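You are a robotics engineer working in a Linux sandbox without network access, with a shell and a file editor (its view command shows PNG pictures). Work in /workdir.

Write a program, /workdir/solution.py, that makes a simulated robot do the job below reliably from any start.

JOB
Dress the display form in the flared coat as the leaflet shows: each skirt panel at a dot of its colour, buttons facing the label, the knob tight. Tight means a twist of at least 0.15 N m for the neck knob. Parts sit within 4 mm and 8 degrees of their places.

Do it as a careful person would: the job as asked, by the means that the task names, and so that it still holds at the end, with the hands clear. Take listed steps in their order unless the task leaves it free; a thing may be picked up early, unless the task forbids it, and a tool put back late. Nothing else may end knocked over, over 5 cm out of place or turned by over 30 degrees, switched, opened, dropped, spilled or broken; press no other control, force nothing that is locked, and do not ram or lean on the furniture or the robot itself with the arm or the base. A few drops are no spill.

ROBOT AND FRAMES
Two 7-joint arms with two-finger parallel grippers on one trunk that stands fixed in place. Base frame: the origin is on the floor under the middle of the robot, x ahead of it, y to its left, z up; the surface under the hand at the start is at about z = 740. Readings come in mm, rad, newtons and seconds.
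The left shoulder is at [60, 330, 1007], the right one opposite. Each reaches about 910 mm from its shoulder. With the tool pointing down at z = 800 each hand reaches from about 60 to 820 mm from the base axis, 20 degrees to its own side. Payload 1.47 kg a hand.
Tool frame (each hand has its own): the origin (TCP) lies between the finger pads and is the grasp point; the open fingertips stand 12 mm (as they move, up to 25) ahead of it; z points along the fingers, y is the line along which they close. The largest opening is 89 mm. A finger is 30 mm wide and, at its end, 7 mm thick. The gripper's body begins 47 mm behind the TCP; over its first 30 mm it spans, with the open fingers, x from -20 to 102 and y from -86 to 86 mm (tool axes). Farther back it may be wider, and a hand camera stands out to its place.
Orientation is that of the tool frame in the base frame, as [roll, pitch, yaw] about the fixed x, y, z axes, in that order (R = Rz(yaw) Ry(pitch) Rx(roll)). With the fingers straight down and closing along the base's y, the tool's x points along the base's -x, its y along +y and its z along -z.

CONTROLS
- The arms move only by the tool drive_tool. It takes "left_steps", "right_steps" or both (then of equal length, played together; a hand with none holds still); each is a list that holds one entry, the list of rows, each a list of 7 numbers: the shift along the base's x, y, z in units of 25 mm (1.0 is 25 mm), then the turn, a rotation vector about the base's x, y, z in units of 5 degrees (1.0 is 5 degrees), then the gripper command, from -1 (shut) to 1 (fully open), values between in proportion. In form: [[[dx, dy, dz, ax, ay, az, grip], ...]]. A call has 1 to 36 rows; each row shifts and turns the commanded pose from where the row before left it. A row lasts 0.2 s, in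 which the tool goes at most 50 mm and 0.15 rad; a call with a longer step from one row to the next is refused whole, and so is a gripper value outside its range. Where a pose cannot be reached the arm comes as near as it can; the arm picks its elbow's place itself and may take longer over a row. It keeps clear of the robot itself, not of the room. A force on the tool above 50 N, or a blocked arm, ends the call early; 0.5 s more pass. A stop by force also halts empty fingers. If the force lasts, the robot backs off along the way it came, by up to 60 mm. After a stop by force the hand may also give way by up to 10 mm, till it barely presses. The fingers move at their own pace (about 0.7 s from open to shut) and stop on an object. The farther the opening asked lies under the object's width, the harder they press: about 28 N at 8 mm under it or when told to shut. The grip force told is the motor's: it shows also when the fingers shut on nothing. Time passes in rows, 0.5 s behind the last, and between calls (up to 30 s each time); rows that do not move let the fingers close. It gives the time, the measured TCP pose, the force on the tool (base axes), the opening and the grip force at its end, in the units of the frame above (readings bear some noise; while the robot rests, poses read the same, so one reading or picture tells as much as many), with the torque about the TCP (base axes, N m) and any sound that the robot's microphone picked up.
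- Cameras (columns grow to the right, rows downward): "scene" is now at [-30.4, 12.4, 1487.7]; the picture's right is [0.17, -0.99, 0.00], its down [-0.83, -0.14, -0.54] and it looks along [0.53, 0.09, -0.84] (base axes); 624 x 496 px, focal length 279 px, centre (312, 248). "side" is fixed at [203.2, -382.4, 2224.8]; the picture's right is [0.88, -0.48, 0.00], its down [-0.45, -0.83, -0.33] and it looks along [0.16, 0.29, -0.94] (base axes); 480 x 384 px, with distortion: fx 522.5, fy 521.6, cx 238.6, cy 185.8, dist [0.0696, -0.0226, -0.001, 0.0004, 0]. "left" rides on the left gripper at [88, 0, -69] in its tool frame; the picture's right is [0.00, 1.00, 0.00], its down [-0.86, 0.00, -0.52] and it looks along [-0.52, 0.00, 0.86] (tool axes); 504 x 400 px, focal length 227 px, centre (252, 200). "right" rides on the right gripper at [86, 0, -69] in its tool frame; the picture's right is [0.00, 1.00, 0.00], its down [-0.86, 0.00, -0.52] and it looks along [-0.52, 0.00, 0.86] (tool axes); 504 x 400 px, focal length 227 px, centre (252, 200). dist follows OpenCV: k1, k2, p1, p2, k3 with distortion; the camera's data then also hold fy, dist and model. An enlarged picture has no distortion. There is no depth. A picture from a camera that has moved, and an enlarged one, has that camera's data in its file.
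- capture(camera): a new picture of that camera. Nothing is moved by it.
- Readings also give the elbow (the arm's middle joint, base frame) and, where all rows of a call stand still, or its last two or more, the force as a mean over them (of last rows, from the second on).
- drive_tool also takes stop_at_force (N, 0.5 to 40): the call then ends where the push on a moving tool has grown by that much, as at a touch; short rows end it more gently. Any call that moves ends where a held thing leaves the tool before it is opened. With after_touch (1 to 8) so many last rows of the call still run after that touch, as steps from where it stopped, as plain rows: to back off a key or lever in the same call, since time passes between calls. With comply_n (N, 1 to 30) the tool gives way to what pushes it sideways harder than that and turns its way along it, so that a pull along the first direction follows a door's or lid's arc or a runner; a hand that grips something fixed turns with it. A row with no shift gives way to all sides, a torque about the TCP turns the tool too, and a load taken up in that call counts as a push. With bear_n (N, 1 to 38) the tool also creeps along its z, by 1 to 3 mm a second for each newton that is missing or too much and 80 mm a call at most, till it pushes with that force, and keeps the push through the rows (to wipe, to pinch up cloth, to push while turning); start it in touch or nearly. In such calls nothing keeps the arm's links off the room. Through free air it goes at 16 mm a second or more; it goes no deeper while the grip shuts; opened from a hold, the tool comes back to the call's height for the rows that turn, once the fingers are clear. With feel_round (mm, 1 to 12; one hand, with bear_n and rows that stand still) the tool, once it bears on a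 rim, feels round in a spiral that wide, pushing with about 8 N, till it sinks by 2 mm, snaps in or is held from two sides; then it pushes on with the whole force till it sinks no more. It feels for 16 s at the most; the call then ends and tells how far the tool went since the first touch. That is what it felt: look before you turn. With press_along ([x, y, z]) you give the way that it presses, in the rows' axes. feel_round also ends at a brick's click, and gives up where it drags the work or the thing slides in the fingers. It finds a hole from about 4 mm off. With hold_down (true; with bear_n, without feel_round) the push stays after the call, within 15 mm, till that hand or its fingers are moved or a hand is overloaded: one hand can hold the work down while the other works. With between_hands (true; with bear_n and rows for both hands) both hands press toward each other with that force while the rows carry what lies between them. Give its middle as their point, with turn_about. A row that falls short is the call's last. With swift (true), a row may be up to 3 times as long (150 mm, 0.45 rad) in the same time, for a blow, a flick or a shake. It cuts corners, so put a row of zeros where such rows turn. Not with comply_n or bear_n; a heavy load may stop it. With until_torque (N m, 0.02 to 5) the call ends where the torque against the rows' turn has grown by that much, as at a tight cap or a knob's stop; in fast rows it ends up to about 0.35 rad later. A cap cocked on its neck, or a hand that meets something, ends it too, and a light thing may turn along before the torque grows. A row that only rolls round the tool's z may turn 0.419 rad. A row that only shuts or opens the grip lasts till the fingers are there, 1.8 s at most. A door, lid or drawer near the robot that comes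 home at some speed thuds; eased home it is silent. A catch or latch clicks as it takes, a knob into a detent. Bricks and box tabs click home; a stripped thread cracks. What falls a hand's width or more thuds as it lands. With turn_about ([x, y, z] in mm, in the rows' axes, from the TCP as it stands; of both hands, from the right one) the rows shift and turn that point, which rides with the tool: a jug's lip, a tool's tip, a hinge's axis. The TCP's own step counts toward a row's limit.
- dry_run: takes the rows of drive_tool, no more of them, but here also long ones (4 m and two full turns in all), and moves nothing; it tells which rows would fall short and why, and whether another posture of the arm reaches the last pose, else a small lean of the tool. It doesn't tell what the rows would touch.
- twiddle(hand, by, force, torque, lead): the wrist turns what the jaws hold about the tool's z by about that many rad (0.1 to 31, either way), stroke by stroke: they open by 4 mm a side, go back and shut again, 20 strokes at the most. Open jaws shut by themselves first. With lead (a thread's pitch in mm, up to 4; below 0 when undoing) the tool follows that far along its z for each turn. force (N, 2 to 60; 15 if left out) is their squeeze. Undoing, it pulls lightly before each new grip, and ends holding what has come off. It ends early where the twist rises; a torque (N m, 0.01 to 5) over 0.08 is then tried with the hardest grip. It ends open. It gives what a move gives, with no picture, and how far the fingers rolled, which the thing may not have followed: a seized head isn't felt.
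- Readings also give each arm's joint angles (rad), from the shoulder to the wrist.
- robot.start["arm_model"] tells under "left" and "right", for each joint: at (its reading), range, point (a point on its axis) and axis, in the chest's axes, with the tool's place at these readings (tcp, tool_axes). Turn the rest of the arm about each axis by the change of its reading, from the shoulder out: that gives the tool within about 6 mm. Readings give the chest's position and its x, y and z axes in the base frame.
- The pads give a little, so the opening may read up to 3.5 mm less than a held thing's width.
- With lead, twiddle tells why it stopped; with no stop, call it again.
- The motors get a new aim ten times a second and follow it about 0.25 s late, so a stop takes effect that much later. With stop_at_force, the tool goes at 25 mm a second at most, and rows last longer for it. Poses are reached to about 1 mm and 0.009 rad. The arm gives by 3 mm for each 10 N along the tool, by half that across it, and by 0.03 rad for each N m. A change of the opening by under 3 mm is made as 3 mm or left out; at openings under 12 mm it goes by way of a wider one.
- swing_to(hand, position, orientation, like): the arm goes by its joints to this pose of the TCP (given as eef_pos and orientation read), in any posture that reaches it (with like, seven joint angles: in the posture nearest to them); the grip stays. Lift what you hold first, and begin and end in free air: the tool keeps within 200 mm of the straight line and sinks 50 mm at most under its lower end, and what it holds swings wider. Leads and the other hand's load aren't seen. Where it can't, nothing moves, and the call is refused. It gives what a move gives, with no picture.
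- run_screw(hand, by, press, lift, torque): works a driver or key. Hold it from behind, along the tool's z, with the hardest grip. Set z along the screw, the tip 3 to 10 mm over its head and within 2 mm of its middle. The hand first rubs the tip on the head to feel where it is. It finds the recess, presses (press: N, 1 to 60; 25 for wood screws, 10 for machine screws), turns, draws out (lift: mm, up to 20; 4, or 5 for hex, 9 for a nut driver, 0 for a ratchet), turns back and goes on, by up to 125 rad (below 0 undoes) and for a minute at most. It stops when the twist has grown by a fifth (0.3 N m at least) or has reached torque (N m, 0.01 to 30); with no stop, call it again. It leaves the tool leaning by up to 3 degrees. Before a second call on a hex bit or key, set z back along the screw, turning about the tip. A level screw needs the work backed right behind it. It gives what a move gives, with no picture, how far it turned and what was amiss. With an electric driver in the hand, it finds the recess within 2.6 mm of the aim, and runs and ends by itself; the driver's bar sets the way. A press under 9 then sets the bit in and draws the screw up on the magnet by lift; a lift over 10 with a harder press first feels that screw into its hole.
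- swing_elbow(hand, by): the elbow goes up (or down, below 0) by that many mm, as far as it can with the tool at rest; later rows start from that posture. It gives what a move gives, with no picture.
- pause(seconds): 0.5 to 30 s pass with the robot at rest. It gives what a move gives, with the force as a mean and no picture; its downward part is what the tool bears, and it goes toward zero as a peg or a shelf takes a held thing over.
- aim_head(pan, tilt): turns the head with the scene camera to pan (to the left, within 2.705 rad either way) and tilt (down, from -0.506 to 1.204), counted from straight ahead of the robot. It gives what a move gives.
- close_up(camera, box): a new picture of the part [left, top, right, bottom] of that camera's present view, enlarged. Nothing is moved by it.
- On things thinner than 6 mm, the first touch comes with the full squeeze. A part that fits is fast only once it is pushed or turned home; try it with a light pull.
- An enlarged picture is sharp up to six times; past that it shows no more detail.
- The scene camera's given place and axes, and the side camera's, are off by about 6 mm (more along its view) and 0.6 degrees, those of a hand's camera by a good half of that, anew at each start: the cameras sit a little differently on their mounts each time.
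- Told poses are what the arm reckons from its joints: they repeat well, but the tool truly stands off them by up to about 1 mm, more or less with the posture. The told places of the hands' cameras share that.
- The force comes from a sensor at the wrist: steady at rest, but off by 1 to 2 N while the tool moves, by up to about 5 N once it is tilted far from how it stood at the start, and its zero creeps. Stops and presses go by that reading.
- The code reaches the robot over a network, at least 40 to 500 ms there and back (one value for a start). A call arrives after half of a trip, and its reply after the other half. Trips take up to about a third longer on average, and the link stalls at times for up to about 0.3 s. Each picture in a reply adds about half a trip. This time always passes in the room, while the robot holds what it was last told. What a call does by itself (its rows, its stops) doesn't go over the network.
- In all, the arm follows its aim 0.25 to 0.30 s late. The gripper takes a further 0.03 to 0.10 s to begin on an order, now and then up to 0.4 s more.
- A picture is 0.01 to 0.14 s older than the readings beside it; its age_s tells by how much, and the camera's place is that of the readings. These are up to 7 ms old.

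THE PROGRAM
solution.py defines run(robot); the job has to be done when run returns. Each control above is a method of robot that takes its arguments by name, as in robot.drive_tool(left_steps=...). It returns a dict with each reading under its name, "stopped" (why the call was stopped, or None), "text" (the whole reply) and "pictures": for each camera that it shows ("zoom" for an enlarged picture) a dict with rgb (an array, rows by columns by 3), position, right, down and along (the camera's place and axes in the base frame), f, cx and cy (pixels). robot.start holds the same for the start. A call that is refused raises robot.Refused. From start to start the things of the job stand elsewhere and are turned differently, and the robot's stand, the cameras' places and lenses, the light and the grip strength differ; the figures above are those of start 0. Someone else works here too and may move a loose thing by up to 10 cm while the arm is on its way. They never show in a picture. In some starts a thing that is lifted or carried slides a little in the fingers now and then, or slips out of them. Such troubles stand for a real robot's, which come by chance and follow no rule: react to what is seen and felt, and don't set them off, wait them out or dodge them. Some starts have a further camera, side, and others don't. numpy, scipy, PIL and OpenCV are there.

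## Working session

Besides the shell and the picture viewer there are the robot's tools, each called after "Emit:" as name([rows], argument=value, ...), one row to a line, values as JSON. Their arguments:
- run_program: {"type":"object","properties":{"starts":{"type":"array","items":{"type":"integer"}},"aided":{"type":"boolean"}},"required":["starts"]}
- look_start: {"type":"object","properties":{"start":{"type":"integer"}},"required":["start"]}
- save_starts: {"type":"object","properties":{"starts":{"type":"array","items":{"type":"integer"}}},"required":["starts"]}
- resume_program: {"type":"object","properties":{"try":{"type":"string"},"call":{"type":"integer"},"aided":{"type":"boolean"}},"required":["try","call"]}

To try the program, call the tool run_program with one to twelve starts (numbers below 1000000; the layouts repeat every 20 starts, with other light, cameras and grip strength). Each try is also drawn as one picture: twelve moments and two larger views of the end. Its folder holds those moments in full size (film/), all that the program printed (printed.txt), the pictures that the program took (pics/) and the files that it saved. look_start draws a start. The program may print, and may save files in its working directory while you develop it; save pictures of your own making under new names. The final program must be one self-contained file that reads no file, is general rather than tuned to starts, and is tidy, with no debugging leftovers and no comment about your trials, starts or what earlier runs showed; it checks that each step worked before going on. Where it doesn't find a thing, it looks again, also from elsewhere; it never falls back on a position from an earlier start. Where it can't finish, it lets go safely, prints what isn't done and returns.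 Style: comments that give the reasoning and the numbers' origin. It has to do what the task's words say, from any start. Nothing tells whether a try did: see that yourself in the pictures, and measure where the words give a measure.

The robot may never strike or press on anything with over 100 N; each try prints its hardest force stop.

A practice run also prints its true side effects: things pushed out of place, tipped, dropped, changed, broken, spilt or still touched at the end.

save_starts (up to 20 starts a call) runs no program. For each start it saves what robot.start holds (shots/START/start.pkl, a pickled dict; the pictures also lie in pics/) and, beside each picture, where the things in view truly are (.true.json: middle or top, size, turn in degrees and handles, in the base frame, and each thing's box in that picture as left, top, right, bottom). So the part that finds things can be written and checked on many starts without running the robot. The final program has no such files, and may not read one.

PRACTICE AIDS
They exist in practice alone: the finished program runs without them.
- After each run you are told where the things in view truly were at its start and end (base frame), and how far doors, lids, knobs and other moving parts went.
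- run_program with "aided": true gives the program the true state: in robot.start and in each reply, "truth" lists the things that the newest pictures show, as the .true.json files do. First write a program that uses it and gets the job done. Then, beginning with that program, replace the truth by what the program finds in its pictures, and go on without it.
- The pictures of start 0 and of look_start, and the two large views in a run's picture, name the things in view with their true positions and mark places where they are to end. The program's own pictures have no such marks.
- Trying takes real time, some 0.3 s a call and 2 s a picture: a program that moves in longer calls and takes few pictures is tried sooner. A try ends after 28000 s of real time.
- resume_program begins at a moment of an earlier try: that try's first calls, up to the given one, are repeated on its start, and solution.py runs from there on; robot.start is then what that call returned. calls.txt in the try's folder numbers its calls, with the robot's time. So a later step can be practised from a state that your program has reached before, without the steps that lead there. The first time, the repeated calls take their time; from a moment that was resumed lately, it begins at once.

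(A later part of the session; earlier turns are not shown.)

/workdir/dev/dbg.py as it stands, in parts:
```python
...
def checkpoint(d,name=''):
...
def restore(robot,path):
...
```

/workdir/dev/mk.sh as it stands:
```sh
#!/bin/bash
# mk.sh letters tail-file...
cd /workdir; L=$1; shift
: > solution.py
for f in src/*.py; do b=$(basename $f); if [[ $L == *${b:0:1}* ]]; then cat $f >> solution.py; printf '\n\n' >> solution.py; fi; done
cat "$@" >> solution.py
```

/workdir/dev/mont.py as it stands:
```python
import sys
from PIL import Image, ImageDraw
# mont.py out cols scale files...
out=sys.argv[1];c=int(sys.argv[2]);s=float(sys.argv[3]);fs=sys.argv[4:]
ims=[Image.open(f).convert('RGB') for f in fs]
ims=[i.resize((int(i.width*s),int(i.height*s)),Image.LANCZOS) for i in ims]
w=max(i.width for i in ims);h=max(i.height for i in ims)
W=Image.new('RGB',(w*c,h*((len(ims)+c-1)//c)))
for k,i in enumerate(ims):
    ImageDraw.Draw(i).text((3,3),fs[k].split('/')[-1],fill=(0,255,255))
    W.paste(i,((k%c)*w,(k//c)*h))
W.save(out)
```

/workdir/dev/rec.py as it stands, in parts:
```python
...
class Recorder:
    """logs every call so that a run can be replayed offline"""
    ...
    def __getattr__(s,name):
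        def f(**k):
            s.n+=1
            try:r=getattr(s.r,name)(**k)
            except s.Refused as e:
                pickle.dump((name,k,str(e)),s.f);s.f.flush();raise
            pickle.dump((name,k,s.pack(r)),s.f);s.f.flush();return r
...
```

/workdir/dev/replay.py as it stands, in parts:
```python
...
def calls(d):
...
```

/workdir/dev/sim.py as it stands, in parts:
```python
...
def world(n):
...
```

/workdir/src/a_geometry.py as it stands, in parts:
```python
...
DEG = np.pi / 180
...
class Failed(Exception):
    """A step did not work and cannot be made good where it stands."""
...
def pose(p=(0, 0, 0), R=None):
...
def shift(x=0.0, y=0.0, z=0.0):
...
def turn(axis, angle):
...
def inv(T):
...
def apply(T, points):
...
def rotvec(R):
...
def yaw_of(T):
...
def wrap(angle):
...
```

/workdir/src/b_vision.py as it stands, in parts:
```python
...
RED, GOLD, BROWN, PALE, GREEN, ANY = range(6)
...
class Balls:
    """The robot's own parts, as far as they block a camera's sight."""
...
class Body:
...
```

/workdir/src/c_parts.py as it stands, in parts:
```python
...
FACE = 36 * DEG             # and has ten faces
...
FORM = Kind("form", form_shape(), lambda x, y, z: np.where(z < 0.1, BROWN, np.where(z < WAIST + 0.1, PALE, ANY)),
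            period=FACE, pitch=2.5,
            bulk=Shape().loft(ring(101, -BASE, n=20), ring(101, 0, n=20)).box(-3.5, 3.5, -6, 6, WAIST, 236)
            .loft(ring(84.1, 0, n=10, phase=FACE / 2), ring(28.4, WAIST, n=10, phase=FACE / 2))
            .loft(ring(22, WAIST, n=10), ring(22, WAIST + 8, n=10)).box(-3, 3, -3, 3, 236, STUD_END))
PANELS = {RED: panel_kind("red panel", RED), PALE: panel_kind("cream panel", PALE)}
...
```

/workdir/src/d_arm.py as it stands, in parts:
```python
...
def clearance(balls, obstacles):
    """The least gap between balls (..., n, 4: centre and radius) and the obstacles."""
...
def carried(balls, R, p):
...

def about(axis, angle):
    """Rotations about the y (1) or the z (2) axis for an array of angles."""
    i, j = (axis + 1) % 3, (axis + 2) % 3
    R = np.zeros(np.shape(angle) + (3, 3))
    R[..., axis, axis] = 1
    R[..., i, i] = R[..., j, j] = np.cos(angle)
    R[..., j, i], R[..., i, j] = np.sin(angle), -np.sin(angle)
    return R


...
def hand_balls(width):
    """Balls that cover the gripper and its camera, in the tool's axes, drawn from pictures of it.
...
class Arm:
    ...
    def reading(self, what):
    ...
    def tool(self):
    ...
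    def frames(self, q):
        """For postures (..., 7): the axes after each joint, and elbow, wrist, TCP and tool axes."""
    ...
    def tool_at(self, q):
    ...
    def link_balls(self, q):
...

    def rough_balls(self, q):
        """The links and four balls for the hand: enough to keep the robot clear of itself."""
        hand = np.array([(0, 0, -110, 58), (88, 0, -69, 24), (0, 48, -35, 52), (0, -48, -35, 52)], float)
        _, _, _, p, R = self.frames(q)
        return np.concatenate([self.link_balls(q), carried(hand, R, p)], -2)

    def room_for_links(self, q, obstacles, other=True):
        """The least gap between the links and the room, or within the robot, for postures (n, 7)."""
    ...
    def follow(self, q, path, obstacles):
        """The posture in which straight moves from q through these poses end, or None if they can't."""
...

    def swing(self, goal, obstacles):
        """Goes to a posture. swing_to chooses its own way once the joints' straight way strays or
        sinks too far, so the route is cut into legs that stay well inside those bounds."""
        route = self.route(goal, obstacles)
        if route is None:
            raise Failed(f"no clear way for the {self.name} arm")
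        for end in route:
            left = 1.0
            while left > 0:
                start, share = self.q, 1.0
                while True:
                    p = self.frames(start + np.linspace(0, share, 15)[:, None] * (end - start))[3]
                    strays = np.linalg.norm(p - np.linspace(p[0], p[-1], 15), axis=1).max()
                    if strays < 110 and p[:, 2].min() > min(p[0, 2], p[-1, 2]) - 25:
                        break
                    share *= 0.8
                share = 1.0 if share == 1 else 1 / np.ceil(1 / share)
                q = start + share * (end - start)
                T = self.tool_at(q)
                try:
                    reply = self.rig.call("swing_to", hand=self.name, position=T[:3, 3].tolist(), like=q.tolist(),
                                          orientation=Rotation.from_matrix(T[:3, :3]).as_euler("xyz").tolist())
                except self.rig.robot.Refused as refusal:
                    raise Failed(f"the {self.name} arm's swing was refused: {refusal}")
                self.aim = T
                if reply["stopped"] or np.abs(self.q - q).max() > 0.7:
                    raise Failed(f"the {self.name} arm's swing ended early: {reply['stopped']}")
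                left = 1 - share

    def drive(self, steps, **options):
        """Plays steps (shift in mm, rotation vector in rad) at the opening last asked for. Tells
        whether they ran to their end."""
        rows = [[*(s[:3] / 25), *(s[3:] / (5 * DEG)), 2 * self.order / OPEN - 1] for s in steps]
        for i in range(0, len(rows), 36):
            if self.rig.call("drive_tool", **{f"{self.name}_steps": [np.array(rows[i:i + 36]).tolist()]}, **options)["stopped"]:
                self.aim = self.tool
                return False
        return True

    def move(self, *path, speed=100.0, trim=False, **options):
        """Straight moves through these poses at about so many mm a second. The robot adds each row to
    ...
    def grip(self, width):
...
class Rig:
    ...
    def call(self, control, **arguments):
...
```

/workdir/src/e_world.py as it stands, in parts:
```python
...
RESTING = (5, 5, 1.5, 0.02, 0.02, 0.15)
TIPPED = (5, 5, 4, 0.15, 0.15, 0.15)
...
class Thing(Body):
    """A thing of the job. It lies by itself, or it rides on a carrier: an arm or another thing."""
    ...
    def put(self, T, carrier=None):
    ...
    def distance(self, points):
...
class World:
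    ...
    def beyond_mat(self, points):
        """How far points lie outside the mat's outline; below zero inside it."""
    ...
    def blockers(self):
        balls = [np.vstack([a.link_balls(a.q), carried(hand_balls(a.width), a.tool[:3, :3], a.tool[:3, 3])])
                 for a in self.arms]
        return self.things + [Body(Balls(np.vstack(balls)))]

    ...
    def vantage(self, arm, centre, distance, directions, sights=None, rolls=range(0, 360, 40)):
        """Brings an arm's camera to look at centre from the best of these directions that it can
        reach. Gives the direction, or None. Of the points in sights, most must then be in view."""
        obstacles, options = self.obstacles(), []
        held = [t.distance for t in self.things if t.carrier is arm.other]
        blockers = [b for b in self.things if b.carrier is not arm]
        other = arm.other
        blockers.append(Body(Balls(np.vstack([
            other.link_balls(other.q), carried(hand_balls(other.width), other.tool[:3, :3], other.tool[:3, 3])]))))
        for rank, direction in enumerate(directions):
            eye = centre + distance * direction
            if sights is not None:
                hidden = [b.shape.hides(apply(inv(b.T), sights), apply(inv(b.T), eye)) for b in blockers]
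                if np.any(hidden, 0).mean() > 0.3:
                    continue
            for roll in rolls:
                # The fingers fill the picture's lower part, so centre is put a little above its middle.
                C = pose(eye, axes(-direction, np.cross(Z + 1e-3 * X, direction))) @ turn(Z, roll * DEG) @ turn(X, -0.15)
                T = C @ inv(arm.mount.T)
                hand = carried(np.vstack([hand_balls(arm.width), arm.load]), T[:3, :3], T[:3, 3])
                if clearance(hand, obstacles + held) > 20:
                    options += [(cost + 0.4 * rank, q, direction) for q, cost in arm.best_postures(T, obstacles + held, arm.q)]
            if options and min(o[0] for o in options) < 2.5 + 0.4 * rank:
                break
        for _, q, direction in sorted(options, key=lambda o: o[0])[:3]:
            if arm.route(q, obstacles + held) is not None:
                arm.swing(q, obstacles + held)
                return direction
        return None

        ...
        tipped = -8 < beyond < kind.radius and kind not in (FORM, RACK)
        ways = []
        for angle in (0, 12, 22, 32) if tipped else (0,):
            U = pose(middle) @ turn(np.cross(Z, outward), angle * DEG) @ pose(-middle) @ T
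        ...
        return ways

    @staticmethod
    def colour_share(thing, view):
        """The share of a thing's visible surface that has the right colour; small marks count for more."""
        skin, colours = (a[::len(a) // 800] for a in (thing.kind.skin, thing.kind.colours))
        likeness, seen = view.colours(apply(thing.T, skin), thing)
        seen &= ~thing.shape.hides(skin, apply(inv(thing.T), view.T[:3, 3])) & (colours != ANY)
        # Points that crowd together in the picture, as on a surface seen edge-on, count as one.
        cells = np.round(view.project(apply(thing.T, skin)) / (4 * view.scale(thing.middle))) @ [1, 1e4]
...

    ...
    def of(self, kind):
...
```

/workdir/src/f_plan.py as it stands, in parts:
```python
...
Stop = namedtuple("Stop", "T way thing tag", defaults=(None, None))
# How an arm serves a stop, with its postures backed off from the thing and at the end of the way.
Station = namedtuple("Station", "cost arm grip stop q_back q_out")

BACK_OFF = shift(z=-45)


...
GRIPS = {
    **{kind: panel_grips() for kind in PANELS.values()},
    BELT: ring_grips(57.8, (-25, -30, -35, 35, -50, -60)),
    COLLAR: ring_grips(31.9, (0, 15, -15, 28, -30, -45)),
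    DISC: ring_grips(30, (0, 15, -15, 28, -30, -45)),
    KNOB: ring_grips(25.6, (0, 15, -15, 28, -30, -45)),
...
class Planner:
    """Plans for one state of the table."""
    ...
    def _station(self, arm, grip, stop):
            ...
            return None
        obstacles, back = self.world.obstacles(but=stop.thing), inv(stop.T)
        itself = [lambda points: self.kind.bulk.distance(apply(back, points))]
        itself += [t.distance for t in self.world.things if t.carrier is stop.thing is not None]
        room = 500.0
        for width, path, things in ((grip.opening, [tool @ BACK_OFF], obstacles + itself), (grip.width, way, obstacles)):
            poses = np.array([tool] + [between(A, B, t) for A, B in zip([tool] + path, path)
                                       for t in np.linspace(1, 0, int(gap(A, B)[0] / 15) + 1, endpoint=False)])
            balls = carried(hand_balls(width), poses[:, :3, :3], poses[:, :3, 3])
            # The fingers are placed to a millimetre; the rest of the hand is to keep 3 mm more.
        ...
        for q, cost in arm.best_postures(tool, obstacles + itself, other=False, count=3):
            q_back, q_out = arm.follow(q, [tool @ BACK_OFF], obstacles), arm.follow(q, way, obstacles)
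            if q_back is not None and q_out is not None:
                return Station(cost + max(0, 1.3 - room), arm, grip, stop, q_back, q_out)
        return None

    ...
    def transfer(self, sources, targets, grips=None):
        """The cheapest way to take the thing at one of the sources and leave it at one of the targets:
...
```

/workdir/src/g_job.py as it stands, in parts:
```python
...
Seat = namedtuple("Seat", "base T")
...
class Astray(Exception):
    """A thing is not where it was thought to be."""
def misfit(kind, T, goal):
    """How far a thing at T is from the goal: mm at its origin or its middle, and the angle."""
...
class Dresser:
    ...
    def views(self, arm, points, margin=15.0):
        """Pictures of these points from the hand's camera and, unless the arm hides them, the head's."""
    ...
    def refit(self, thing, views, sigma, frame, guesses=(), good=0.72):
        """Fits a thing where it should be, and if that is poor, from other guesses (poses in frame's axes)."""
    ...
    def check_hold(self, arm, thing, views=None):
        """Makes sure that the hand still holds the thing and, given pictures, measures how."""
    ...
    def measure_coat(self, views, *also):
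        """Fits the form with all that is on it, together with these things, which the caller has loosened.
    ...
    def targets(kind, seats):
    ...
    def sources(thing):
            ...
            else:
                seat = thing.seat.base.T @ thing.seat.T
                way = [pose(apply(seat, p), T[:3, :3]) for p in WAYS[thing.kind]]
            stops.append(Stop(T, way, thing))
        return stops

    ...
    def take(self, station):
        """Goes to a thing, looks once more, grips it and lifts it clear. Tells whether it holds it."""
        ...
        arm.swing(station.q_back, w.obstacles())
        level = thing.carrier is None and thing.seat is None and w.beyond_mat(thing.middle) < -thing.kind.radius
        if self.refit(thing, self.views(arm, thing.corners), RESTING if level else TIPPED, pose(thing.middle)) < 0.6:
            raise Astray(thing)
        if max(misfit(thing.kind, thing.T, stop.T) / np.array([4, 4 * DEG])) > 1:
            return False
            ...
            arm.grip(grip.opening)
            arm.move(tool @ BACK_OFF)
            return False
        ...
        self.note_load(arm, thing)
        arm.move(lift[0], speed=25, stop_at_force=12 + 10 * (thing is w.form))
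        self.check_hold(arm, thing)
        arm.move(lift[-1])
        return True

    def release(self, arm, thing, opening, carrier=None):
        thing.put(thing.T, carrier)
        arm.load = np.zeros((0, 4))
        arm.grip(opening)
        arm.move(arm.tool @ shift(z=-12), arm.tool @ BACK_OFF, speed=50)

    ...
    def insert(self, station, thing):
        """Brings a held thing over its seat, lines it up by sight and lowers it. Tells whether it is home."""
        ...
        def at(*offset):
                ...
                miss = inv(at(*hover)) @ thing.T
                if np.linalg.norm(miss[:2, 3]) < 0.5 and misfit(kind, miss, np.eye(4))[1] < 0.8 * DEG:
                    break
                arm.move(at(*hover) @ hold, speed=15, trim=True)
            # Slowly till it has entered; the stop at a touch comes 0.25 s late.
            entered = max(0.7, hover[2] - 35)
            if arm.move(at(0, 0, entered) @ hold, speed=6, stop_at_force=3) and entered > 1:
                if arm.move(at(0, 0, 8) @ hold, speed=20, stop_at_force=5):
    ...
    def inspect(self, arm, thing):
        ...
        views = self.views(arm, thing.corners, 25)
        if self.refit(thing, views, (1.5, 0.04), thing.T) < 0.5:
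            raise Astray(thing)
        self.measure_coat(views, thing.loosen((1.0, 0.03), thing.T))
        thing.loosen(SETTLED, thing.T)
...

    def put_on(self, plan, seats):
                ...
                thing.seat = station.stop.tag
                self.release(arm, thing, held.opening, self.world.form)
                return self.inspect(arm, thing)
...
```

```bash
cd /workdir/runs/010_start0 && cat printed.txt | cut -c1-220; ls *.jpg; python ../../dev/mont.py /tmp/a.png 3 1 o0055_sight.jpg o0057_sight.jpg o0060_inspect.jpg; cd /workdir; python - <<'E'
import sys;sys.path.insert(0,'dev')
from replay import *
np.set_printoptions(precision=2,suppress=True,linewidth=170)
C=calls('runs/010_start0')
for i,(n,k,r) in enumerate(C):
    if i>72 and n in('swing_to','drive_tool'):
        print(i,n,*( [np.array(k['position']),np.array(k['like'])] if n=='swing_to' else []),r if isinstance(r,str) else (np.array(r['left_eef_pos']),np.array(r['left_joint angles'])))
E
```

```text
[34 64s] checkpoint survey 96
form [510.22 109.96 883.67] -180.0 0
cream panel [ 423.04 -103.07  754.23] -90.7 63
cream panel [ 357.15 -103.04  754.32] -90.8 63
cream panel [ 488.68 -103.01  754.47] -90.6 63
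cream panel [ 554.42 -103.02  754.45] -90.7 62
cream panel [ 620.06 -102.92  754.53] -90.7 63
belt [ 319.62 -313.03  754.34] 0.9 17
collar [ 643.9  -308.32  753.93] -3.9 0
neck disc [ 530.36 -305.69  752.35] 0.7 0
knob [ 640.29 -247.35  761.55] -3.2 0
sleeve stand [570.22 474.59 806.39] 179.9 0
red panel [555.56 322.78 753.87] 89.7 62
red panel [489.92 322.97 753.75] 89.7 62
red panel [423.98 323.09 753.62] 89.3 62
red panel [357.84 323.11 753.62] 89.4 62
red panel [621.5  322.24 753.86] 89.7 62
bodice [336.99 471.99 797.99] 1.7 0
sleeve [570.32 506.44 814.1 ] 89.9 2
sleeve [570.19 442.74 814.09] -90.1 2
[[946.0, 616.0], [929.0, 679.0], [883.0, 725.0], [820.0, 742.0], [757.0, 725.0], [711.0, 679.0], [694.0, 616.0], [711.0, 553.0], [757.0, 507.0], [820.0, 490.0], [883.0, 507.0], [929.0, 553.0]]
[[844.0, 275.0], [796.0, 275.0], [697.0, 245.0], [697.0, 188.0], [793.0, -151.0], [841.0, -151.0]]
[40 88s] refit red panel 0.85 2 moved [ 0.2 -0.2  0.1 -0.2  0.1  0.1]
[45 96s] take red panel left True cost 0.0 grip [0] w 10.1 F [-0.1 -0.6 -0.4]
[47 96s] refit red panel 0.83 2 moved [-0.5 -0.  -1.2  0.1 -0.1  0. ]
[53 115s] refit red panel 0.91 1 moved [-0.4  0.  -0.5 -0.1 -0.2  0. ]
[53 115s]   sight [22.  -0.3 30.7 -0.2 -2.9 -0.2] F [ 0.6 -0.7 -0.3] w 10.1
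[55 117s] refit red panel 0.86 1 moved [ 0.  -0.   0.   0.1  0.2  0.1]
[55 117s]   sight [-0.1  0.1 12.4 -0.  -2.7 -0.2] F [ 0.5 -0.5 -0.1] w 10.1
[57 120s] refit red panel 0.88 1 moved [ 0.1 -0.1  0.1 -0.1  0.1  0.3]
[57 120s]   sight [-0.2  0.1  1.5 -0.2 -3.   0. ] F [ 0.9 -0.4 -0.1] w 10.1
[60 123s] refit red panel 0.87 1 moved [-1.3  0.3 -2.6  0.5  0.6 -0.3]
[60 123s] INSPECT red panel True [-1.1  0.4 -1.8  0.3 -2.4 -0.1] form [511.1 109.9 764.4] 179.9
[60 123s] checkpoint  149
[68 135s] refit red panel 0.82 2 moved [ 0.1  0.1 -0.1 -0.   0.  -0.1]
[73 144s] take red panel left True cost 0.0 grip [0] w 10.1 F [ 0.1 -0.7 -0.2]
[75 144s] refit red panel 0.82 2 moved [-0.1 -0.2 -0.8  0.  -0.2  0.4]
Traceback (most recent call last):
  File "solution.py", line 935, in swing
    reply = self.rig.call("swing_to", hand=self.name, position=T[:3, 3].tolist(), like=q.tolist(),
  File "solution.py", line 988, in call
    reply = getattr(self.robot, control)(**arguments)
  File "solution.py", line 1737, in f
    try:r=getattr(s.r,name)(**k)
          ~~~~~~~~~~~~~~~~~^^^^^
Refused: it found no way there; nothing moved

During handling of the above exception, another exception occurred:

Traceback (most recent call last):
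  File "solution.py", line 1812, in run
    d.put_on(plan,seats);checkpoint(d)
    ~~~~~~~~^^^^^^^^^^^^
  File "solution.py", line 1718, in put_on
    if self.insert(station, thing):
       ~~~~~~~~~~~^^^^^^^^^^^^^^^^
  File "solution.py", line 1673, in insert
    arm.swing(station.q_out, self.world.obstacles())
    ~~~~~~~~~^^^^^^^^^^^^^^^^^^^^^^^^^^^^^^^^^^^^^^^
  File "solution.py", line 938, in swing
    raise Failed(f"the {self.name} arm's swing was refused: {refusal}")
<run_path>.Failed: the left arm's swing was refused: it found no way there; nothing moved
o0040_refit.jpg
o0053_sight.jpg
o0055_sight.jpg
o0057_sight.jpg
o0060_inspect.jpg
o0068_refit.jpg
73 drive_tool (array([490.5, 310.7, 828. ]), array([-1.4 ,  0.77,  1.48,  2.3 , -0.87,  0.96, -0.94]))
76 swing_to [359.15 250.97 870.86] [-1.64  0.13  1.56  2.4   0.4   1.28 -1.72] (array([359.5, 251.3, 870.4]), array([-1.63,  0.15,  1.56,  2.4 ,  0.38,  1.26, -1.7 ]))
77 swing_to [481.53 201.54 889.56] [-1.88 -0.52  1.65  2.5   1.68  1.59 -2.51] it found no way there; nothing moved
```

View /tmp/a.png

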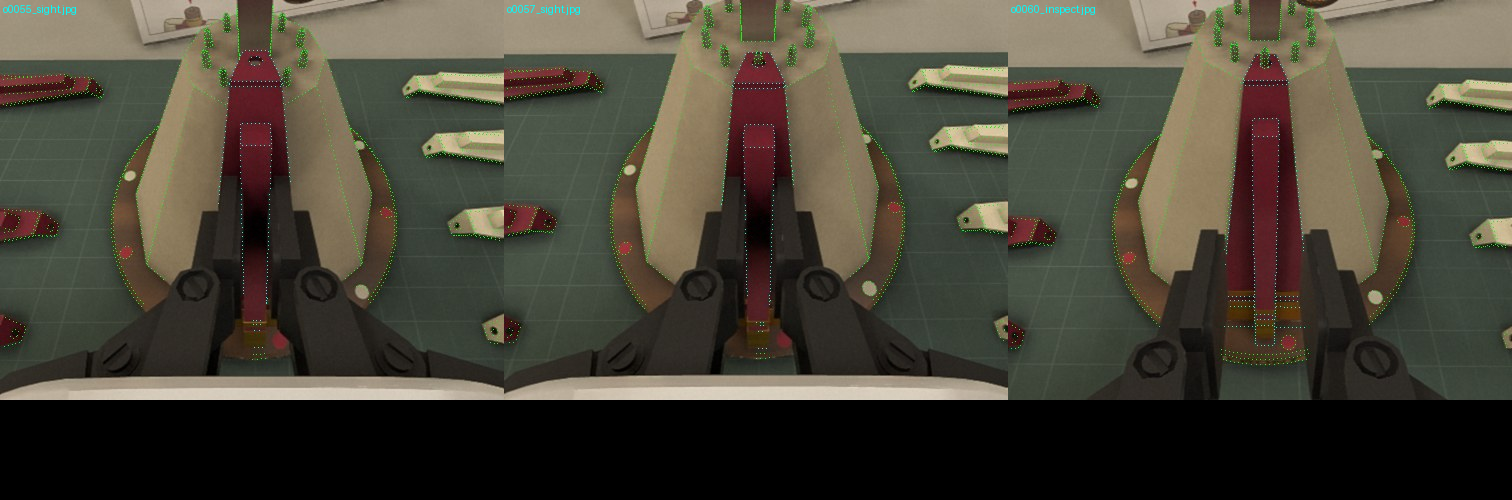

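```bash
cd /workdir && cat > /tmp/t.py <<'E'
def run(robot):
    robot=Recorder(robot);d=restore(robot,'/workdir/runs/010_start0/ck0060.pkl');a=d.rig.arms['left'];a.order=1.1
    q0=a.q;q1=np.array([-1.88,-0.52,1.65,2.5,1.68,1.59,-2.51]);print(q0)
    print(a.room_for_links(q0+np.linspace(0,1,8)[:,None]*(q1-q0),[]))
    T=a.tool_at(q1);step=np.r_[(T[:3,3]-a.tool[:3,3])/25,rotvec(T[:3,:3]@a.tool[:3,:3].T)/(5*DEG),-.97]
    print(robot.dry_run(left_steps=[[step.tolist()]])['text'])
    for s in (1,.9,.75,.5,.25,.5,.75,.9,1):
        q=q0+s*(q1-q0);T=a.tool_at(q)
        try:
            r=d.rig.call("swing_to", hand='left', position=T[:3, 3].tolist(), like=q.tolist(),orientation=Rotation.from_matrix(T[:3, :3]).as_euler("xyz").tolist());print(s,'ok',a.q,a.tool[:3,3])
        except robot.Refused as e:print(s,e)
E
dev/mk.sh abcdefg dev/rec.py dev/dbg.py /tmp/t.py
```

```text
(no output)
```

Emit:
resume_program(try="runs/010_start0", call=76)

```text
start 0: the program ran to its end; ended at 154 s after 10 calls; force stops 0; side effects: form gore is still touched; picture: runs/011_start0/film.png
truly, at the start (base frame, mm): skirt panel middle [358.0, 323.0, 755.0], turned 180.0 degrees; skirt panel middle [424.0, 323.0, 755.0], turned 180.0 degrees; skirt panel middle [490.0, 323.0, 755.0], turned 180.0 degrees; skirt panel middle [556.0, 323.0, 755.0], turned 180.0 degrees; skirt panel middle [622.0, 323.0, 755.0], turned 180.0 degrees; skirt panel middle [358.0, -103.0, 755.0], turned 0.0 degrees; skirt panel middle [424.0, -103.0, 755.0], turned 0.0 degrees; skirt panel middle [490.0, -103.0, 755.0], turned 0.0 degrees; skirt panel middle [556.0, -103.0, 755.0], turned 0.0 degrees; skirt panel middle [622.0, -103.0, 755.0], turned 0.0 degrees; coat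 sleeve middle [570.0, 507.0, 816.0], turned 90.0 degrees; coat sleeve middle [570.0, 443.0, 816.0], turned -90.0 degrees; waist belt middle [320.0, -313.0, 754.0], turned -35.0 degrees; coat bodice middle [337.0, 472.0, 799.0], turned 92.0 degrees; stand collar middle [644.0, -308.0, 755.0], turned -28.0 degrees; neck disc middle [530.0, -305.0, 753.0], turned -5.0 degrees
truly, at the end (base frame, mm): skirt panel middle [358.0, 323.0, 755.0], turned 180.0 degrees; skirt panel middle [424.0, 323.0, 755.0], turned 180.0 degrees; skirt panel middle [488.0, 183.0, 865.0], turned -162.0 degrees; skirt panel middle [458.0, 109.0, 830.0], turned -90.0 degrees; skirt panel middle [622.0, 323.0, 755.0], turned 180.0 degrees; skirt panel middle [358.0, -103.0, 755.0], turned 0.0 degrees; skirt panel middle [424.0, -103.0, 755.0], turned 0.0 degrees; skirt panel middle [490.0, -103.0, 755.0], turned 0.0 degrees; skirt panel middle [556.0, -103.0, 755.0], turned 0.0 degrees; skirt panel middle [622.0, -103.0, 755.0], turned 0.0 degrees; coat sleeve middle [570.0, 507.0, 816.0], turned 90.0 degrees; coat sleeve middle [570.0, 443.0, 816.0], turned -90.0 degrees; waist belt middle [320.0, -313.0, 754.0], turned -35.0 degrees; coat bodice middle [337.0, 472.0, 799.0], turned 92.0 degrees; stand collar middle [644.0, -308.0, 755.0], turned -28.0 degrees; neck disc middle [530.0, -305.0, 753.0], turned -5.0 degrees
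[-1.63  0.15  1.56  2.4   0.38  1.26 -1.7 ]
[112.15 110.92 109.61 108.25 106.82 105.34 103.79 102.19]
every row is in reach
1 it found no way there; nothing moved
0.9 it found no way there; nothing moved
0.75 it found no way there; nothing moved
0.5 ok [-1.77 -0.14  1.62  2.45  1.    1.4  -2.09] [390.8 197.4 886.2]
0.25 ok [-1.66  0.04  1.55  2.44  0.67  1.31 -1.87] [365.2 220.4 879.6]
0.5 ok [-1.76 -0.14  1.61  2.46  1.01  1.4  -2.09] [390.6 197.5 885.5]
0.75 ok [-1.83 -0.32  1.64  2.48  1.34  1.48 -2.31] [432.9 188.9 888. ]
0.9 ok [-1.86 -0.42  1.66  2.49  1.54  1.53 -2.43] [463.  193.3 889.6]
1 ok [-1.89 -0.49  1.66  2.5   1.68  1.57 -2.52] [482.6 200.6 890.4]
```

```bash
cd /workdir && python - <<'E'
p='/workdir/src/d_arm.py';s=open(p).read()
a=s.index("    def swing(self");b=s.index("    def drive(self")
s=s[:a]+'''    def swing(self, goal, obstacles):
        """Goes to a posture along a clear route."""
        route = self.route(goal, obstacles)
        if route is None:
            raise Failed(f"no clear way for the {self.name} arm")
        for q in route:
            self._leg(q)

    def _leg(self, q):
        """swing_to chooses its own way once the joints' straight way strays or sinks too far, so a leg
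        is halved till it stays well inside those bounds, and also where swing_to refuses it."""
        start, T = self.q, self.tool_at(q)
        p = self.frames(np.linspace(start, q, 15))[3]
        strays = np.linalg.norm(p - np.linspace(p[0], p[-1], 15), axis=1).max()
        if strays < 110 and p[:, 2].min() > min(p[0, 2], p[-1, 2]) - 25:
            try:
                reply = self.rig.call("swing_to", hand=self.name, position=T[:3, 3].tolist(), like=q.tolist(),
                                      orientation=Rotation.from_matrix(T[:3, :3]).as_euler("xyz").tolist())
                self.aim = T
                if reply["stopped"] or np.abs(self.q - q).max() > 0.7:
                    raise Failed(f"the {self.name} arm's swing ended early: {reply['stopped']}")
                return
            except self.rig.robot.Refused:
                if np.abs(q - start).max() < 0.2:       # so short a leg is as good as straight
                    self.move(T)
                    return
        self._leg((start + q) / 2)
        self._leg(q)

'''+s[b:]
open(p,'w').write(s)

p='/workdir/src/g_job.py';s=open(p).read()
s=s.replace('''        level = thing.carrier is None and thing.seat is None and w.beyond_mat(thing.middle) < -thing.kind.radius
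        if self.refit(thing, self.views(arm, thing.corners), RESTING if level else TIPPED, pose(thing.middle)) < 0.6:
            raise Astray(thing)
''','''        views = self.views(arm, thing.corners)
        level = thing.seat is None and w.beyond_mat(thing.middle) < -thing.kind.radius
        if thing is w.form:
            self.measure_coat(views)
        elif self.refit(thing, views, RESTING if level else TIPPED, pose(thing.middle)) < 0.6:
            raise Astray(thing)
''')
s=s.replace('''        arm.move(lift[0], speed=25, stop_at_force=12 + 10 * (thing is w.form))
        self.check_hold(arm, thing)
        arm.move(lift[-1])
        return True
''','''        arm.move(lift[0], speed=25, stop_at_force=20)
        self.check_hold(arm, thing)
        print('lifted',arm.reading('contact_force'),arm.reading('wrist_torque'),arm.width,arm.tool[:3,3]-lift[0][:3,3])
        if lift[1:]:
            arm.move(*lift[1:], speed=70)
        return True
''')
s=s.replace('''        if self.refit(thing, views, (1.5, 0.04), thing.T) < 0.5:
            raise Astray(thing)
''','''        seat = thing.seat.base.T @ thing.seat.T
        if self.refit(thing, views, (1.5, 0.03), thing.T, [inv(thing.T) @ seat], good=1) < 0.5:
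            raise Astray(thing)
''')
s+='''
    def move_form(self, angle, position):
        """Turns the form by the angle and brings it to the position. It hangs by its post just clear
        of the mat meanwhile, in as many strokes as the wrist needs."""
        w, form = self.world, self.world.form
        for _ in range(10):
            start, planner = form.T, Planner(w, FORM)
            if abs(angle) < 3 * DEG and np.linalg.norm((position - start[:3, 3])[:2]) < 4:
                return
            for share in (1, 0.67, 0.5, 0.34, 0.2):
                way = [pose(t * (position - start[:3, 3]) * [1, 1, 0] + 7 * Z) @ start @ turn(Z, t * angle)
                       for t in np.linspace(0, share, int(abs(share * angle) / (15 * DEG)) + 2)]
                stop, obstacles = Stop(start, way, form), w.obstacles(but=form)
                stations = [s for arm in w.arms for grip in GRIPS[FORM] if (s := planner.station(arm, grip, stop))
                            and arm.follow(s.q_out, [way[-1] @ grip.T @ BACK_OFF], obstacles) is not None]
                if stations:
                    break
            else:
                raise Failed("the form's post is out of reach")
            station = min(stations, key=lambda s: s.cost + s.grip.cost)
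            if self.take(station):
                arm = station.arm
                self.check_hold(arm, form)
                arm.move(shift(z=-7) @ arm.aim, speed=8, stop_at_force=12)
                print('set down',arm.reading('contact_force'),arm.reading('wrist_torque'),arm.width)
                self.release(arm, form, station.grip.opening)
                form.put(pose((*form.T[:2, 3], start[2, 3])) @ turn(Z, yaw_of(form.T)))
                self.measure_coat(self.views(arm, form.corners))
            angle -= share * angle + wrap(yaw_of(form.T) - yaw_of(start) - share * angle)
        raise Failed("the form cannot be turned")
'''
open(p,'w').write(s)
E
cat > /tmp/t.py <<'E'
def one(d,colour):
    w=d.world;kind=PANELS[colour];done=[t.seat.T for t in w.of(kind) if t.seat]
    seats=[Seat(w.form,T) for T in (turn(Z,k*FACE)@shift(19.5,0,125) for k in w.faces[colour]) if not any(np.allclose(T,U) for U in done)]
    plan=Planner(w,kind).transfer([s for t in w.of(kind) if not t.seat for s in d.sources(t)],d.targets(kind,seats))
    d.put_on(plan,seats);checkpoint(d)
def run(robot):
    robot=Recorder(robot);d=restore(robot,'/workdir/runs/010_start0/ck0060.pkl');w=d.world
    one(d,RED);one(d,RED)
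    d.move_form(144*DEG,w.form.T[:3,3]);print(w.form.T);checkpoint(d)
    one(d,RED);one(d,RED);one(d,PALE);one(d,PALE)
E
dev/mk.sh abcdefg dev/rec.py dev/dbg.py /tmp/t.py
```

```text
(no output)
```

Emit:
resume_program(try="runs/010_start0", call=60)

```text
start 0: the program crashed; ended at 198 s after 69 calls; force stops 0; side effects: none; picture: runs/012_start0/film.png
truly, at the start (base frame, mm): skirt panel middle [358.0, 323.0, 755.0], turned 180.0 degrees; skirt panel middle [424.0, 323.0, 755.0], turned 180.0 degrees; skirt panel middle [490.0, 323.0, 755.0], turned 180.0 degrees; skirt panel middle [556.0, 323.0, 755.0], turned 180.0 degrees; skirt panel middle [622.0, 323.0, 755.0], turned 180.0 degrees; skirt panel middle [358.0, -103.0, 755.0], turned 0.0 degrees; skirt panel middle [424.0, -103.0, 755.0], turned 0.0 degrees; skirt panel middle [490.0, -103.0, 755.0], turned 0.0 degrees; skirt panel middle [556.0, -103.0, 755.0], turned 0.0 degrees; skirt panel middle [622.0, -103.0, 755.0], turned 0.0 degrees; coat sleeve middle [570.0, 507.0, 816.0], turned 90.0 degrees; coat sleeve middle [570.0, 443.0, 816.0], turned -90.0 degrees; waist belt middle [320.0, -313.0, 754.0], turned -35.0 degrees; coat bodice middle [337.0, 472.0, 799.0], turned 92.0 degrees; stand collar middle [644.0, -308.0, 755.0], turned -28.0 degrees; neck disc middle [530.0, -305.0, 753.0], turned -5.0 degrees
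truly, at the end (base frame, mm): skirt panel middle [358.0, 323.0, 755.0], turned 180.0 degrees; skirt panel middle [494.0, 60.0, 830.0], turned -18.0 degrees; skirt panel middle [494.0, 160.0, 830.0], turned -162.0 degrees; skirt panel middle [458.0, 109.0, 830.0], turned -90.0 degrees; skirt panel middle [622.0, 323.0, 755.0], turned 180.0 degrees; skirt panel middle [358.0, -103.0, 755.0], turned 0.0 degrees; skirt panel middle [424.0, -103.0, 755.0], turned 0.0 degrees; skirt panel middle [490.0, -103.0, 755.0], turned 0.0 degrees; skirt panel middle [556.0, -103.0, 755.0], turned 0.0 degrees; skirt panel middle [622.0, -103.0, 755.0], turned 0.0 degrees; coat sleeve middle [570.0, 507.0, 816.0], turned 90.0 degrees; coat sleeve middle [570.0, 443.0, 816.0], turned -90.0 degrees; waist belt middle [320.0, -313.0, 754.0], turned -35.0 degrees; coat bodice middle [337.0, 472.0, 799.0], turned 92.0 degrees; stand collar middle [644.0, -308.0, 755.0], turned -28.0 degrees; neck disc middle [530.0, -305.0, 753.0], turned -5.0 degrees
t [-0.9  0.2  1.  -0.3 -2.4 -0.2] F [ 0.4 -0.3 -0.4] w 10.1
[93 158s] refit red panel 0.93 2 moved [ 1.4 -0.2 -1.1  0.1  2.5  0.3]
[93 158s] INSPECT red panel True [ 0.5  0.3 -0.4 -0.3  0.2  0.2] form [510.2 109.1 764.7] 179.9
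[93 158s] checkpoint  133
[98 166s] refit red panel 0.8 2 moved [ 0.3  0.2  0.5 -0.1  0.1  0.2]
lifted [ 0.4 -1.  -0.2] [ 0.14  0.05 -0.01] 10.1 [-0.1 -0.6  0.3]
[102 174s] take red panel left True cost 0.0 grip [0] w 10.1 F [ 0.4 -1.  -0.2]
[104 174s] refit red panel 0.81 2 moved [-0.2 -0.1 -0.7  0.2 -0.1 -0.1]
[109 181s] refit red panel 0.85 2 moved [ 0.3  0.   0.  -0.4  0.2  0.5]
[109 181s]   sight [23.   0.3 32.  -0.7 -2.3  0.4] F [-0.3 -1.  -0.4] w 10.1
[112 185s] refit red panel 0.89 2 moved [ 0.1  0.1  0.1 -0.1 -0.  -0.1]
[112 185s]   sight [ 1.3  0.1 12.8 -0.2 -2.4 -0.1] F [ 0.2 -0.6 -0.3] w 10.1
[115 186s] refit red panel 0.87 2 moved [-0.2  0.1 -0.2 -0.1 -0.  -0.1]
[115 186s]   sight [-0.3  0.4 11.7 -0.3 -2.5  0. ] F [ 0.  -0.7  0.1] w 10.1
[118 187s] refit red panel 0.88 2 moved [-0.2  0.1 -0.2 -0.  -0.  -0.2]
[118 187s]   sight [-0.1 -0.8 11.8  0.3 -2.6  0.1] F [ 0.1 -0.4 -0.3] w 10.1
[121 189s] refit red panel 0.85 2 moved [-0.2  0.1 -0.2  0.1  0.  -0.4]
[121 189s]   sight [-0.1  0.4 11.8 -0.2 -2.4 -0.1] F [ 0.  -0.8 -0.3] w 10.1
[124 192s] refit red panel 0.88 2 moved [-0.1  0.1 -0.3 -0.1 -0.1  0. ]
[124 192s]   sight [ 0.2 -0.1  1.3 -0.2 -2.4 -0.1] F [ 0.1 -0.6  0.3] w 10.1
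[128 195s] refit red panel 0.9 2 moved [-0.4  0.4 -1.8  0.2  2.6  0.2]
[128 195s] INSPECT red panel True [-0.1 -0.  -0.7 -0.1 -0.1  0.1] form [510.4 110.6 765. ] -180.0
[128 195s] checkpoint  178
Traceback (most recent call last):
  File "solution.py", line 1846, in run
    d.move_form(144*DEG,w.form.T[:3,3]);print(w.form.T);checkpoint(d)
    ~~~~~~~~~~~^^^^^^^^^^^^^^^^^^^^^^^^
  File "solution.py", line 1749, in move_form
    if self.take(station):
       ~~~~~~~~~^^^^^^^^^
  File "solution.py", line 1794, in g
    r=f(self,*a,**k);after(self,r,*a,**k);return r
  File "solution.py", line 1625, in take
    arm.swing(station.q_back, w.obstacles())
    ~~~~~~~~~^^^^^^^^^^^^^^^^^^^^^^^^^^^^^^^
  File "solution.py", line 919, in swing
    raise Failed(f"no clear way for the {self.name} arm")
<run_path>.Failed: no clear way for the left arm
```

```bash
cd /workdir && python - <<'E'
p='/workdir/src/f_plan.py';s=open(p).read()
s=s.replace('''# How an arm serves a stop, with its postures backed off from the thing and at the end of the way.
Station = namedtuple("Station", "cost arm grip stop q_back q_out")

BACK_OFF = shift(z=-45)
''','''# How an arm serves a stop: the step by which the open hand backs off to free air, its posture there,
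# and its posture at the end of the way.
Station = namedtuple("Station", "cost arm grip stop back q_back q_out")
''')
s=s.replace('''        obstacles, back = self.world.obstacles(but=stop.thing), inv(stop.T)
        itself = [lambda points: self.kind.bulk.distance(apply(back, points))]
        itself += [t.distance for t in self.world.things if t.carrier is stop.thing is not None]
        room = 500.0
        for width, path, things in ((grip.opening, [tool @ BACK_OFF], obstacles + itself), (grip.width, way, obstacles)):
''','''        obstacles = self.world.obstacles(but=stop.thing)
        itself = [t.distance for t in self.world.things if t.carrier is stop.thing is not None]
        itself.append(Thing(self.kind, stop.T).distance)
        for back in (shift(z=-d) for d in (45, 70, 100)):
            if clearance(placed(hand_balls(grip.opening), tool @ back), obstacles + itself) > 18:
                break
        room = 500.0
        for width, path, things in ((grip.opening, [tool @ back], obstacles + itself), (grip.width, way, obstacles)):
''')
s=s.replace("balls = carried(hand_balls(width), poses[:, :3, :3], poses[:, :3, 3])","balls = placed(hand_balls(width), poses)")
s=s.replace("arm.follow(q, [tool @ BACK_OFF], obstacles)","arm.follow(q, [tool @ back], obstacles)").replace("grip, stop, q_back, q_out)","grip, stop, back, q_back, q_out)")
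open(p,'w').write(s)
p='/workdir/src/d_arm.py';s=open(p).read()
s=s.replace('''def about(axis''','''def placed(balls, T):
    return carried(balls, T[..., :3, :3], T[..., :3, 3])


def about(axis''')
s=s.replace('''    def rough_balls(self''','''    def balls(self):
        """The whole arm as it stands."""
        return np.vstack([self.link_balls(self.q), placed(hand_balls(self.width), self.tool)])

    def rough_balls(self''')
open(p,'w').write(s)
p='/workdir/src/e_world.py';s=open(p).read()
s=s.replace('''        balls = [np.vstack([a.link_balls(a.q), carried(hand_balls(a.width), a.tool[:3, :3], a.tool[:3, 3])])
                 for a in self.arms]
        return self.things + [Body(Balls(np.vstack(balls)))]''','''        return self.things + [Body(Balls(np.vstack([arm.balls() for arm in self.arms])))]''')
s=s.replace('''        blockers = [b for b in self.things if b.carrier is not arm]
        other = arm.other
        blockers.append(Body(Balls(np.vstack([
            other.link_balls(other.q), carried(hand_balls(other.width), other.tool[:3, :3], other.tool[:3, 3])]))))
''','''        blockers = [b for b in self.things if b.carrier is not arm] + [Body(Balls(arm.other.balls()))]
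''')
s=s.replace("hand = carried(np.vstack([hand_balls(arm.width), arm.load]), T[:3, :3], T[:3, 3])","hand = placed(np.vstack([hand_balls(arm.width), arm.load]), T)")
open(p,'w').write(s)
p='/workdir/src/g_job.py';s=open(p).read()
s=s.replace("arm.move(tool @ BACK_OFF)","arm.move(tool @ station.back)")
s=s.replace('''    def release(self, arm, thing, opening, carrier=None):
        thing.put(thing.T, carrier)
        arm.load = np.zeros((0, 4))
        arm.grip(opening)
        arm.move(arm.tool @ shift(z=-12), arm.tool @ BACK_OFF, speed=50)''','''    @staticmethod
    def release(station, thing, carrier=None):
        arm = station.arm
        thing.put(thing.T, carrier)
        arm.load = np.zeros((0, 4))
        arm.grip(station.grip.opening)
        arm.move(arm.aim @ station.back, speed=50)''')
s=s.replace("self.release(arm, thing, held.opening, self.world.form)","self.release(station, thing, self.world.form)").replace("self.release(arm, form, station.grip.opening)","self.release(station, form)").replace("grip.T @ BACK_OFF]","grip.T @ s.back]")
s=s.replace('''                if np.linalg.norm(miss[:2, 3]) < 0.5 and misfit(kind, miss, np.eye(4))[1] < 0.8 * DEG:
                    break
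                arm.move(at(*hover) @ hold, speed=15, trim=True)
''','''                if np.linalg.norm(miss[:2, 3]) < 1.0 and misfit(kind, miss, np.eye(4))[1] < 1.0 * DEG:
                    break
                arm.move(at(*hover) @ hold, speed=15)
''')
s=s.replace("if arm.move(at(0, 0, entered) @ hold,","if arm.move(at(*hover) @ hold, at(0, 0, entered) @ hold,")
open(p,'w').write(s)
E
sed -i 's#010_start0/ck0060#012_start0/ck0128#; s/^    one(d,RED);one(d,RED)$//' /tmp/t.py; dev/mk.sh abcdefg dev/rec.py dev/dbg.py /tmp/t.py; tail -3 runs/012_start0/calls.txt;  head -3 runs/012_start0/calls.txt
```

```text
126 195.5 s close_up
127 195.7 s close_up
128 197.8 s drive_tool
1 1.6 s drive_tool
2 2.6 s drive_tool
3 8.7 s swing_to
```

```bash
cd /workdir && sed -i 's/pickle.dump((name,k,str(e)),s.f);s.f.flush();raise/s.n-=1;pickle.dump((name,k,str(e)),s.f);s.f.flush();raise/' dev/rec.py && cp runs/012_start0/ck0128.pkl runs/012_start0/ck0127.pkl && sed -i 's#ck0128#ck0127#' /tmp/t.py && dev/mk.sh abcdefg dev/rec.py dev/dbg.py /tmp/t.py
```

```text
(no output)
```

Emit:
resume_program(try="runs/012_start0", call=127)

```text
start 0: the program crashed; ended at 319 s after 92 calls; force stops 0; side effects: none; picture: runs/013_start0/film.png
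truly, at the start (base frame, mm): skirt panel middle [358.0, 323.0, 755.0], turned 180.0 degrees; skirt panel middle [424.0, 323.0, 755.0], turned 180.0 degrees; skirt panel middle [490.0, 323.0, 755.0], turned 180.0 degrees; skirt panel middle [556.0, 323.0, 755.0], turned 180.0 degrees; skirt panel middle [622.0, 323.0, 755.0], turned 180.0 degrees; skirt panel middle [358.0, -103.0, 755.0], turned 0.0 degrees; skirt panel middle [424.0, -103.0, 755.0], turned 0.0 degrees; skirt panel middle [490.0, -103.0, 755.0], turned 0.0 degrees; skirt panel middle [556.0, -103.0, 755.0], turned 0.0 degrees; skirt panel middle [622.0, -103.0, 755.0], turned 0.0 degrees; coat sleeve middle [570.0, 507.0, 816.0], turned 90.0 degrees; coat sleeve middle [570.0, 443.0, 816.0], turned -90.0 degrees; waist belt middle [320.0, -313.0, 754.0], turned -35.0 degrees; coat bodice middle [337.0, 472.0, 799.0], turned 92.0 degrees; stand collar middle [644.0, -308.0, 755.0], turned -28.0 degrees; neck disc middle [530.0, -305.0, 753.0], turned -5.0 degrees
truly, at the end (base frame, mm): skirt panel middle [358.0, 323.0, 755.0], turned 180.0 degrees; skirt panel middle [494.0, 61.0, 831.0], turned -18.0 degrees; skirt panel middle [494.0, 160.0, 830.0], turned -162.0 degrees; skirt panel middle [458.0, 110.0, 830.0], turned -90.0 degrees; skirt panel middle [622.0, 323.0, 755.0], turned 180.0 degrees; skirt panel middle [358.0, -103.0, 755.0], turned 0.0 degrees; skirt panel middle [424.0, -103.0, 755.0], turned 0.0 degrees; skirt panel middle [490.0, -103.0, 755.0], turned 0.0 degrees; skirt panel middle [556.0, -103.0, 755.0], turned 0.0 degrees; skirt panel middle [622.0, -103.0, 755.0], turned 0.0 degrees; coat sleeve middle [570.0, 506.0, 816.0], turned 90.0 degrees; coat sleeve middle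 [570.0, 443.0, 816.0], turned -90.0 degrees; waist belt middle [320.0, -313.0, 754.0], turned -35.0 degrees; coat bodice middle [337.0, 472.0, 799.0], turned 92.0 degrees; stand collar middle [644.0, -308.0, 755.0], turned -28.0 degrees; neck disc middle [530.0, -305.0, 753.0], turned -5.0 degrees
[138 214s] take form left False cost 0.0 grip [0] w 24.9 F [-0.1 -0.3  0.2]
[147 226s] take form left False cost 0.0 grip [0] w 24.9 F [ 0.3 -0.8 -0.1]
[156 238s] take form left False cost 0.0 grip [0] w 24.9 F [ 0.  -0.6  0. ]
[165 249s] take form left False cost 0.0 grip [0] w 24.9 F [-0.1 -0.8 -0.4]
[174 261s] take form left False cost 0.0 grip [0] w 24.9 F [ 0.1 -0.4 -0.4]
[183 273s] take form left False cost 0.0 grip [0] w 24.9 F [-0.3 -0.8 -0.2]
[192 284s] take form left False cost 0.0 grip [0] w 24.9 F [ 0.4 -0.2 -0.3]
[201 296s] take form left False cost 0.0 grip [0] w 24.9 F [-0.3 -0.6 -0.3]
[210 308s] take form left False cost 0.0 grip [0] w 24.9 F [ 0.3 -0.5  0.1]
[219 319s] take form left False cost 0.0 grip [0] w 24.9 F [ 0.4 -0.5 -0.2]
Traceback (most recent call last):
  File "solution.py", line 1853, in run
    d.move_form(144*DEG,w.form.T[:3,3]);print(w.form.T);checkpoint(d)
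    ~~~~~~~~~~~^^^^^^^^^^^^^^^^^^^^^^^^
  File "solution.py", line 1765, in move_form
    raise Failed("the form cannot be turned")
<run_path>.Failed: the form cannot be turned
```

```bash
cd /workdir && cat > dev/show.py <<'E'
import sys;sys.path.insert(0,'/workdir/dev')
from replay import *
np.set_printoptions(precision=2,suppress=True,linewidth=200)
d,a,b=sys.argv[1],int(sys.argv[2]),int(sys.argv[3]);off=int(sys.argv[4]) if len(sys.argv)>4 else 0
C=[c for c in calls('/workdir/runs/'+d) if not isinstance(c[2],str)];ims=[]
for i,(n,k,r) in enumerate(C):
    i+=off
    if a<=i<=b and i>off:
        h=k.get('hand') or ('left' if 'left_steps' in k else 'right')
        if h+'_eef_pos' in r and n not in('capture','close_up'):
            rows=np.array(k.get(h+'_steps',[[[0]*7]]))[0]
            print(i,n,h,len(rows),rows[:,:3].sum(0)*25,round((rows[-1,6]+1)*44.5,1),'->',np.array(r[h+'_eef_pos']),'F',np.array(r[h+'_contact_force']),'T',np.array(r[h+'_wrist_torque']),'w',r[h+'_width'],r[h+'_grasp_force'],r['stopped'] or '',*([r['text'][:400]] if n=='twiddle' else []))
        else:
            print(i,n,k.get('camera'))
            for p in r['pictures'].values():cv2.imwrite(f'/tmp/c{i}.png',cv2.imdecode(p['rgb'],1)[...,::-1])
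E
python dev/show.py 013_start0 128 140 127
```

```text
128 drive_tool left 1 [0. 0. 0.] 25.0 -> [473.7   2.1 883.5] F [ 0.4 -0.6  0. ] T [0.06 0.01 0.08] w 23.9 0.1 
129 swing_to left 1 [0 0 0] 44.5 -> [448.6 -17.3 917.6] F [ 0.  -0.1  0.1] T [ 0.03 -0.02  0.01] w 23.9 0.0 
130 swing_to left 1 [0 0 0] 44.5 -> [ 659.1  177.5 1158.3] F [ 0.  -0.6 -0.1] T [ 0.09 -0.02  0.04] w 23.9 0.0 
131 swing_to left 1 [0 0 0] 44.5 -> [ 510.4  110.3 1067.5] F [ 0.4 -0.3  0.2] T [0.06 0.05 0.  ] w 23.9 0.1 
132 close_up left
133 close_up scene
134 drive_tool left 3 [  0.24   0.2  -55.16] 25.0 -> [ 510.6  110.4 1012.3] F [ 0.  -0.3  0.3] T [ 0.05 -0.01  0.  ] w 23.9 0.1 
135 drive_tool left 8 [ -0.01   0.01 -15.  ] 25.0 -> [510.5 110.2 997.5] F [ 0.1 -0.5  0.1] T [0.08 0.01 0.  ] w 23.9 0.1 
136 drive_tool left 1 [0. 0. 0.] 0.0 -> [510.6 110.1 996.9] F [ 0.4 -0.8  0.6] T [-0.1  -0.02  0.01] w 12.0 28.2 
137 drive_tool left 1 [0. 0. 0.] 25.0 -> [510.3 111.  996.6] F [-0.1 -0.2  0.4] T [ 0.04 -0.03 -0.01] w 24.9 0.0 
138 drive_tool left 4 [ 0.06 -0.05 70.  ] 25.0 -> [ 510.3  110.9 1067.3] F [-0.1 -0.3  0.2] T [ 0.03 -0.02  0.  ] w 24.9 0.0 
139 drive_tool left 1 [0. 0. 0.] 25.0 -> [ 510.3  110.9 1067.1] F [0.  0.  0.3] T [ 0.   -0.01 -0.01] w 24.9 0.0 
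140 swing_to left 1 [0 0 0] 44.5 -> [ 510.4  110.9 1067.1] F [-0.2 -0.2  0.2] T [ 0.03 -0.05 -0.01] w 24.9 0.0 
```

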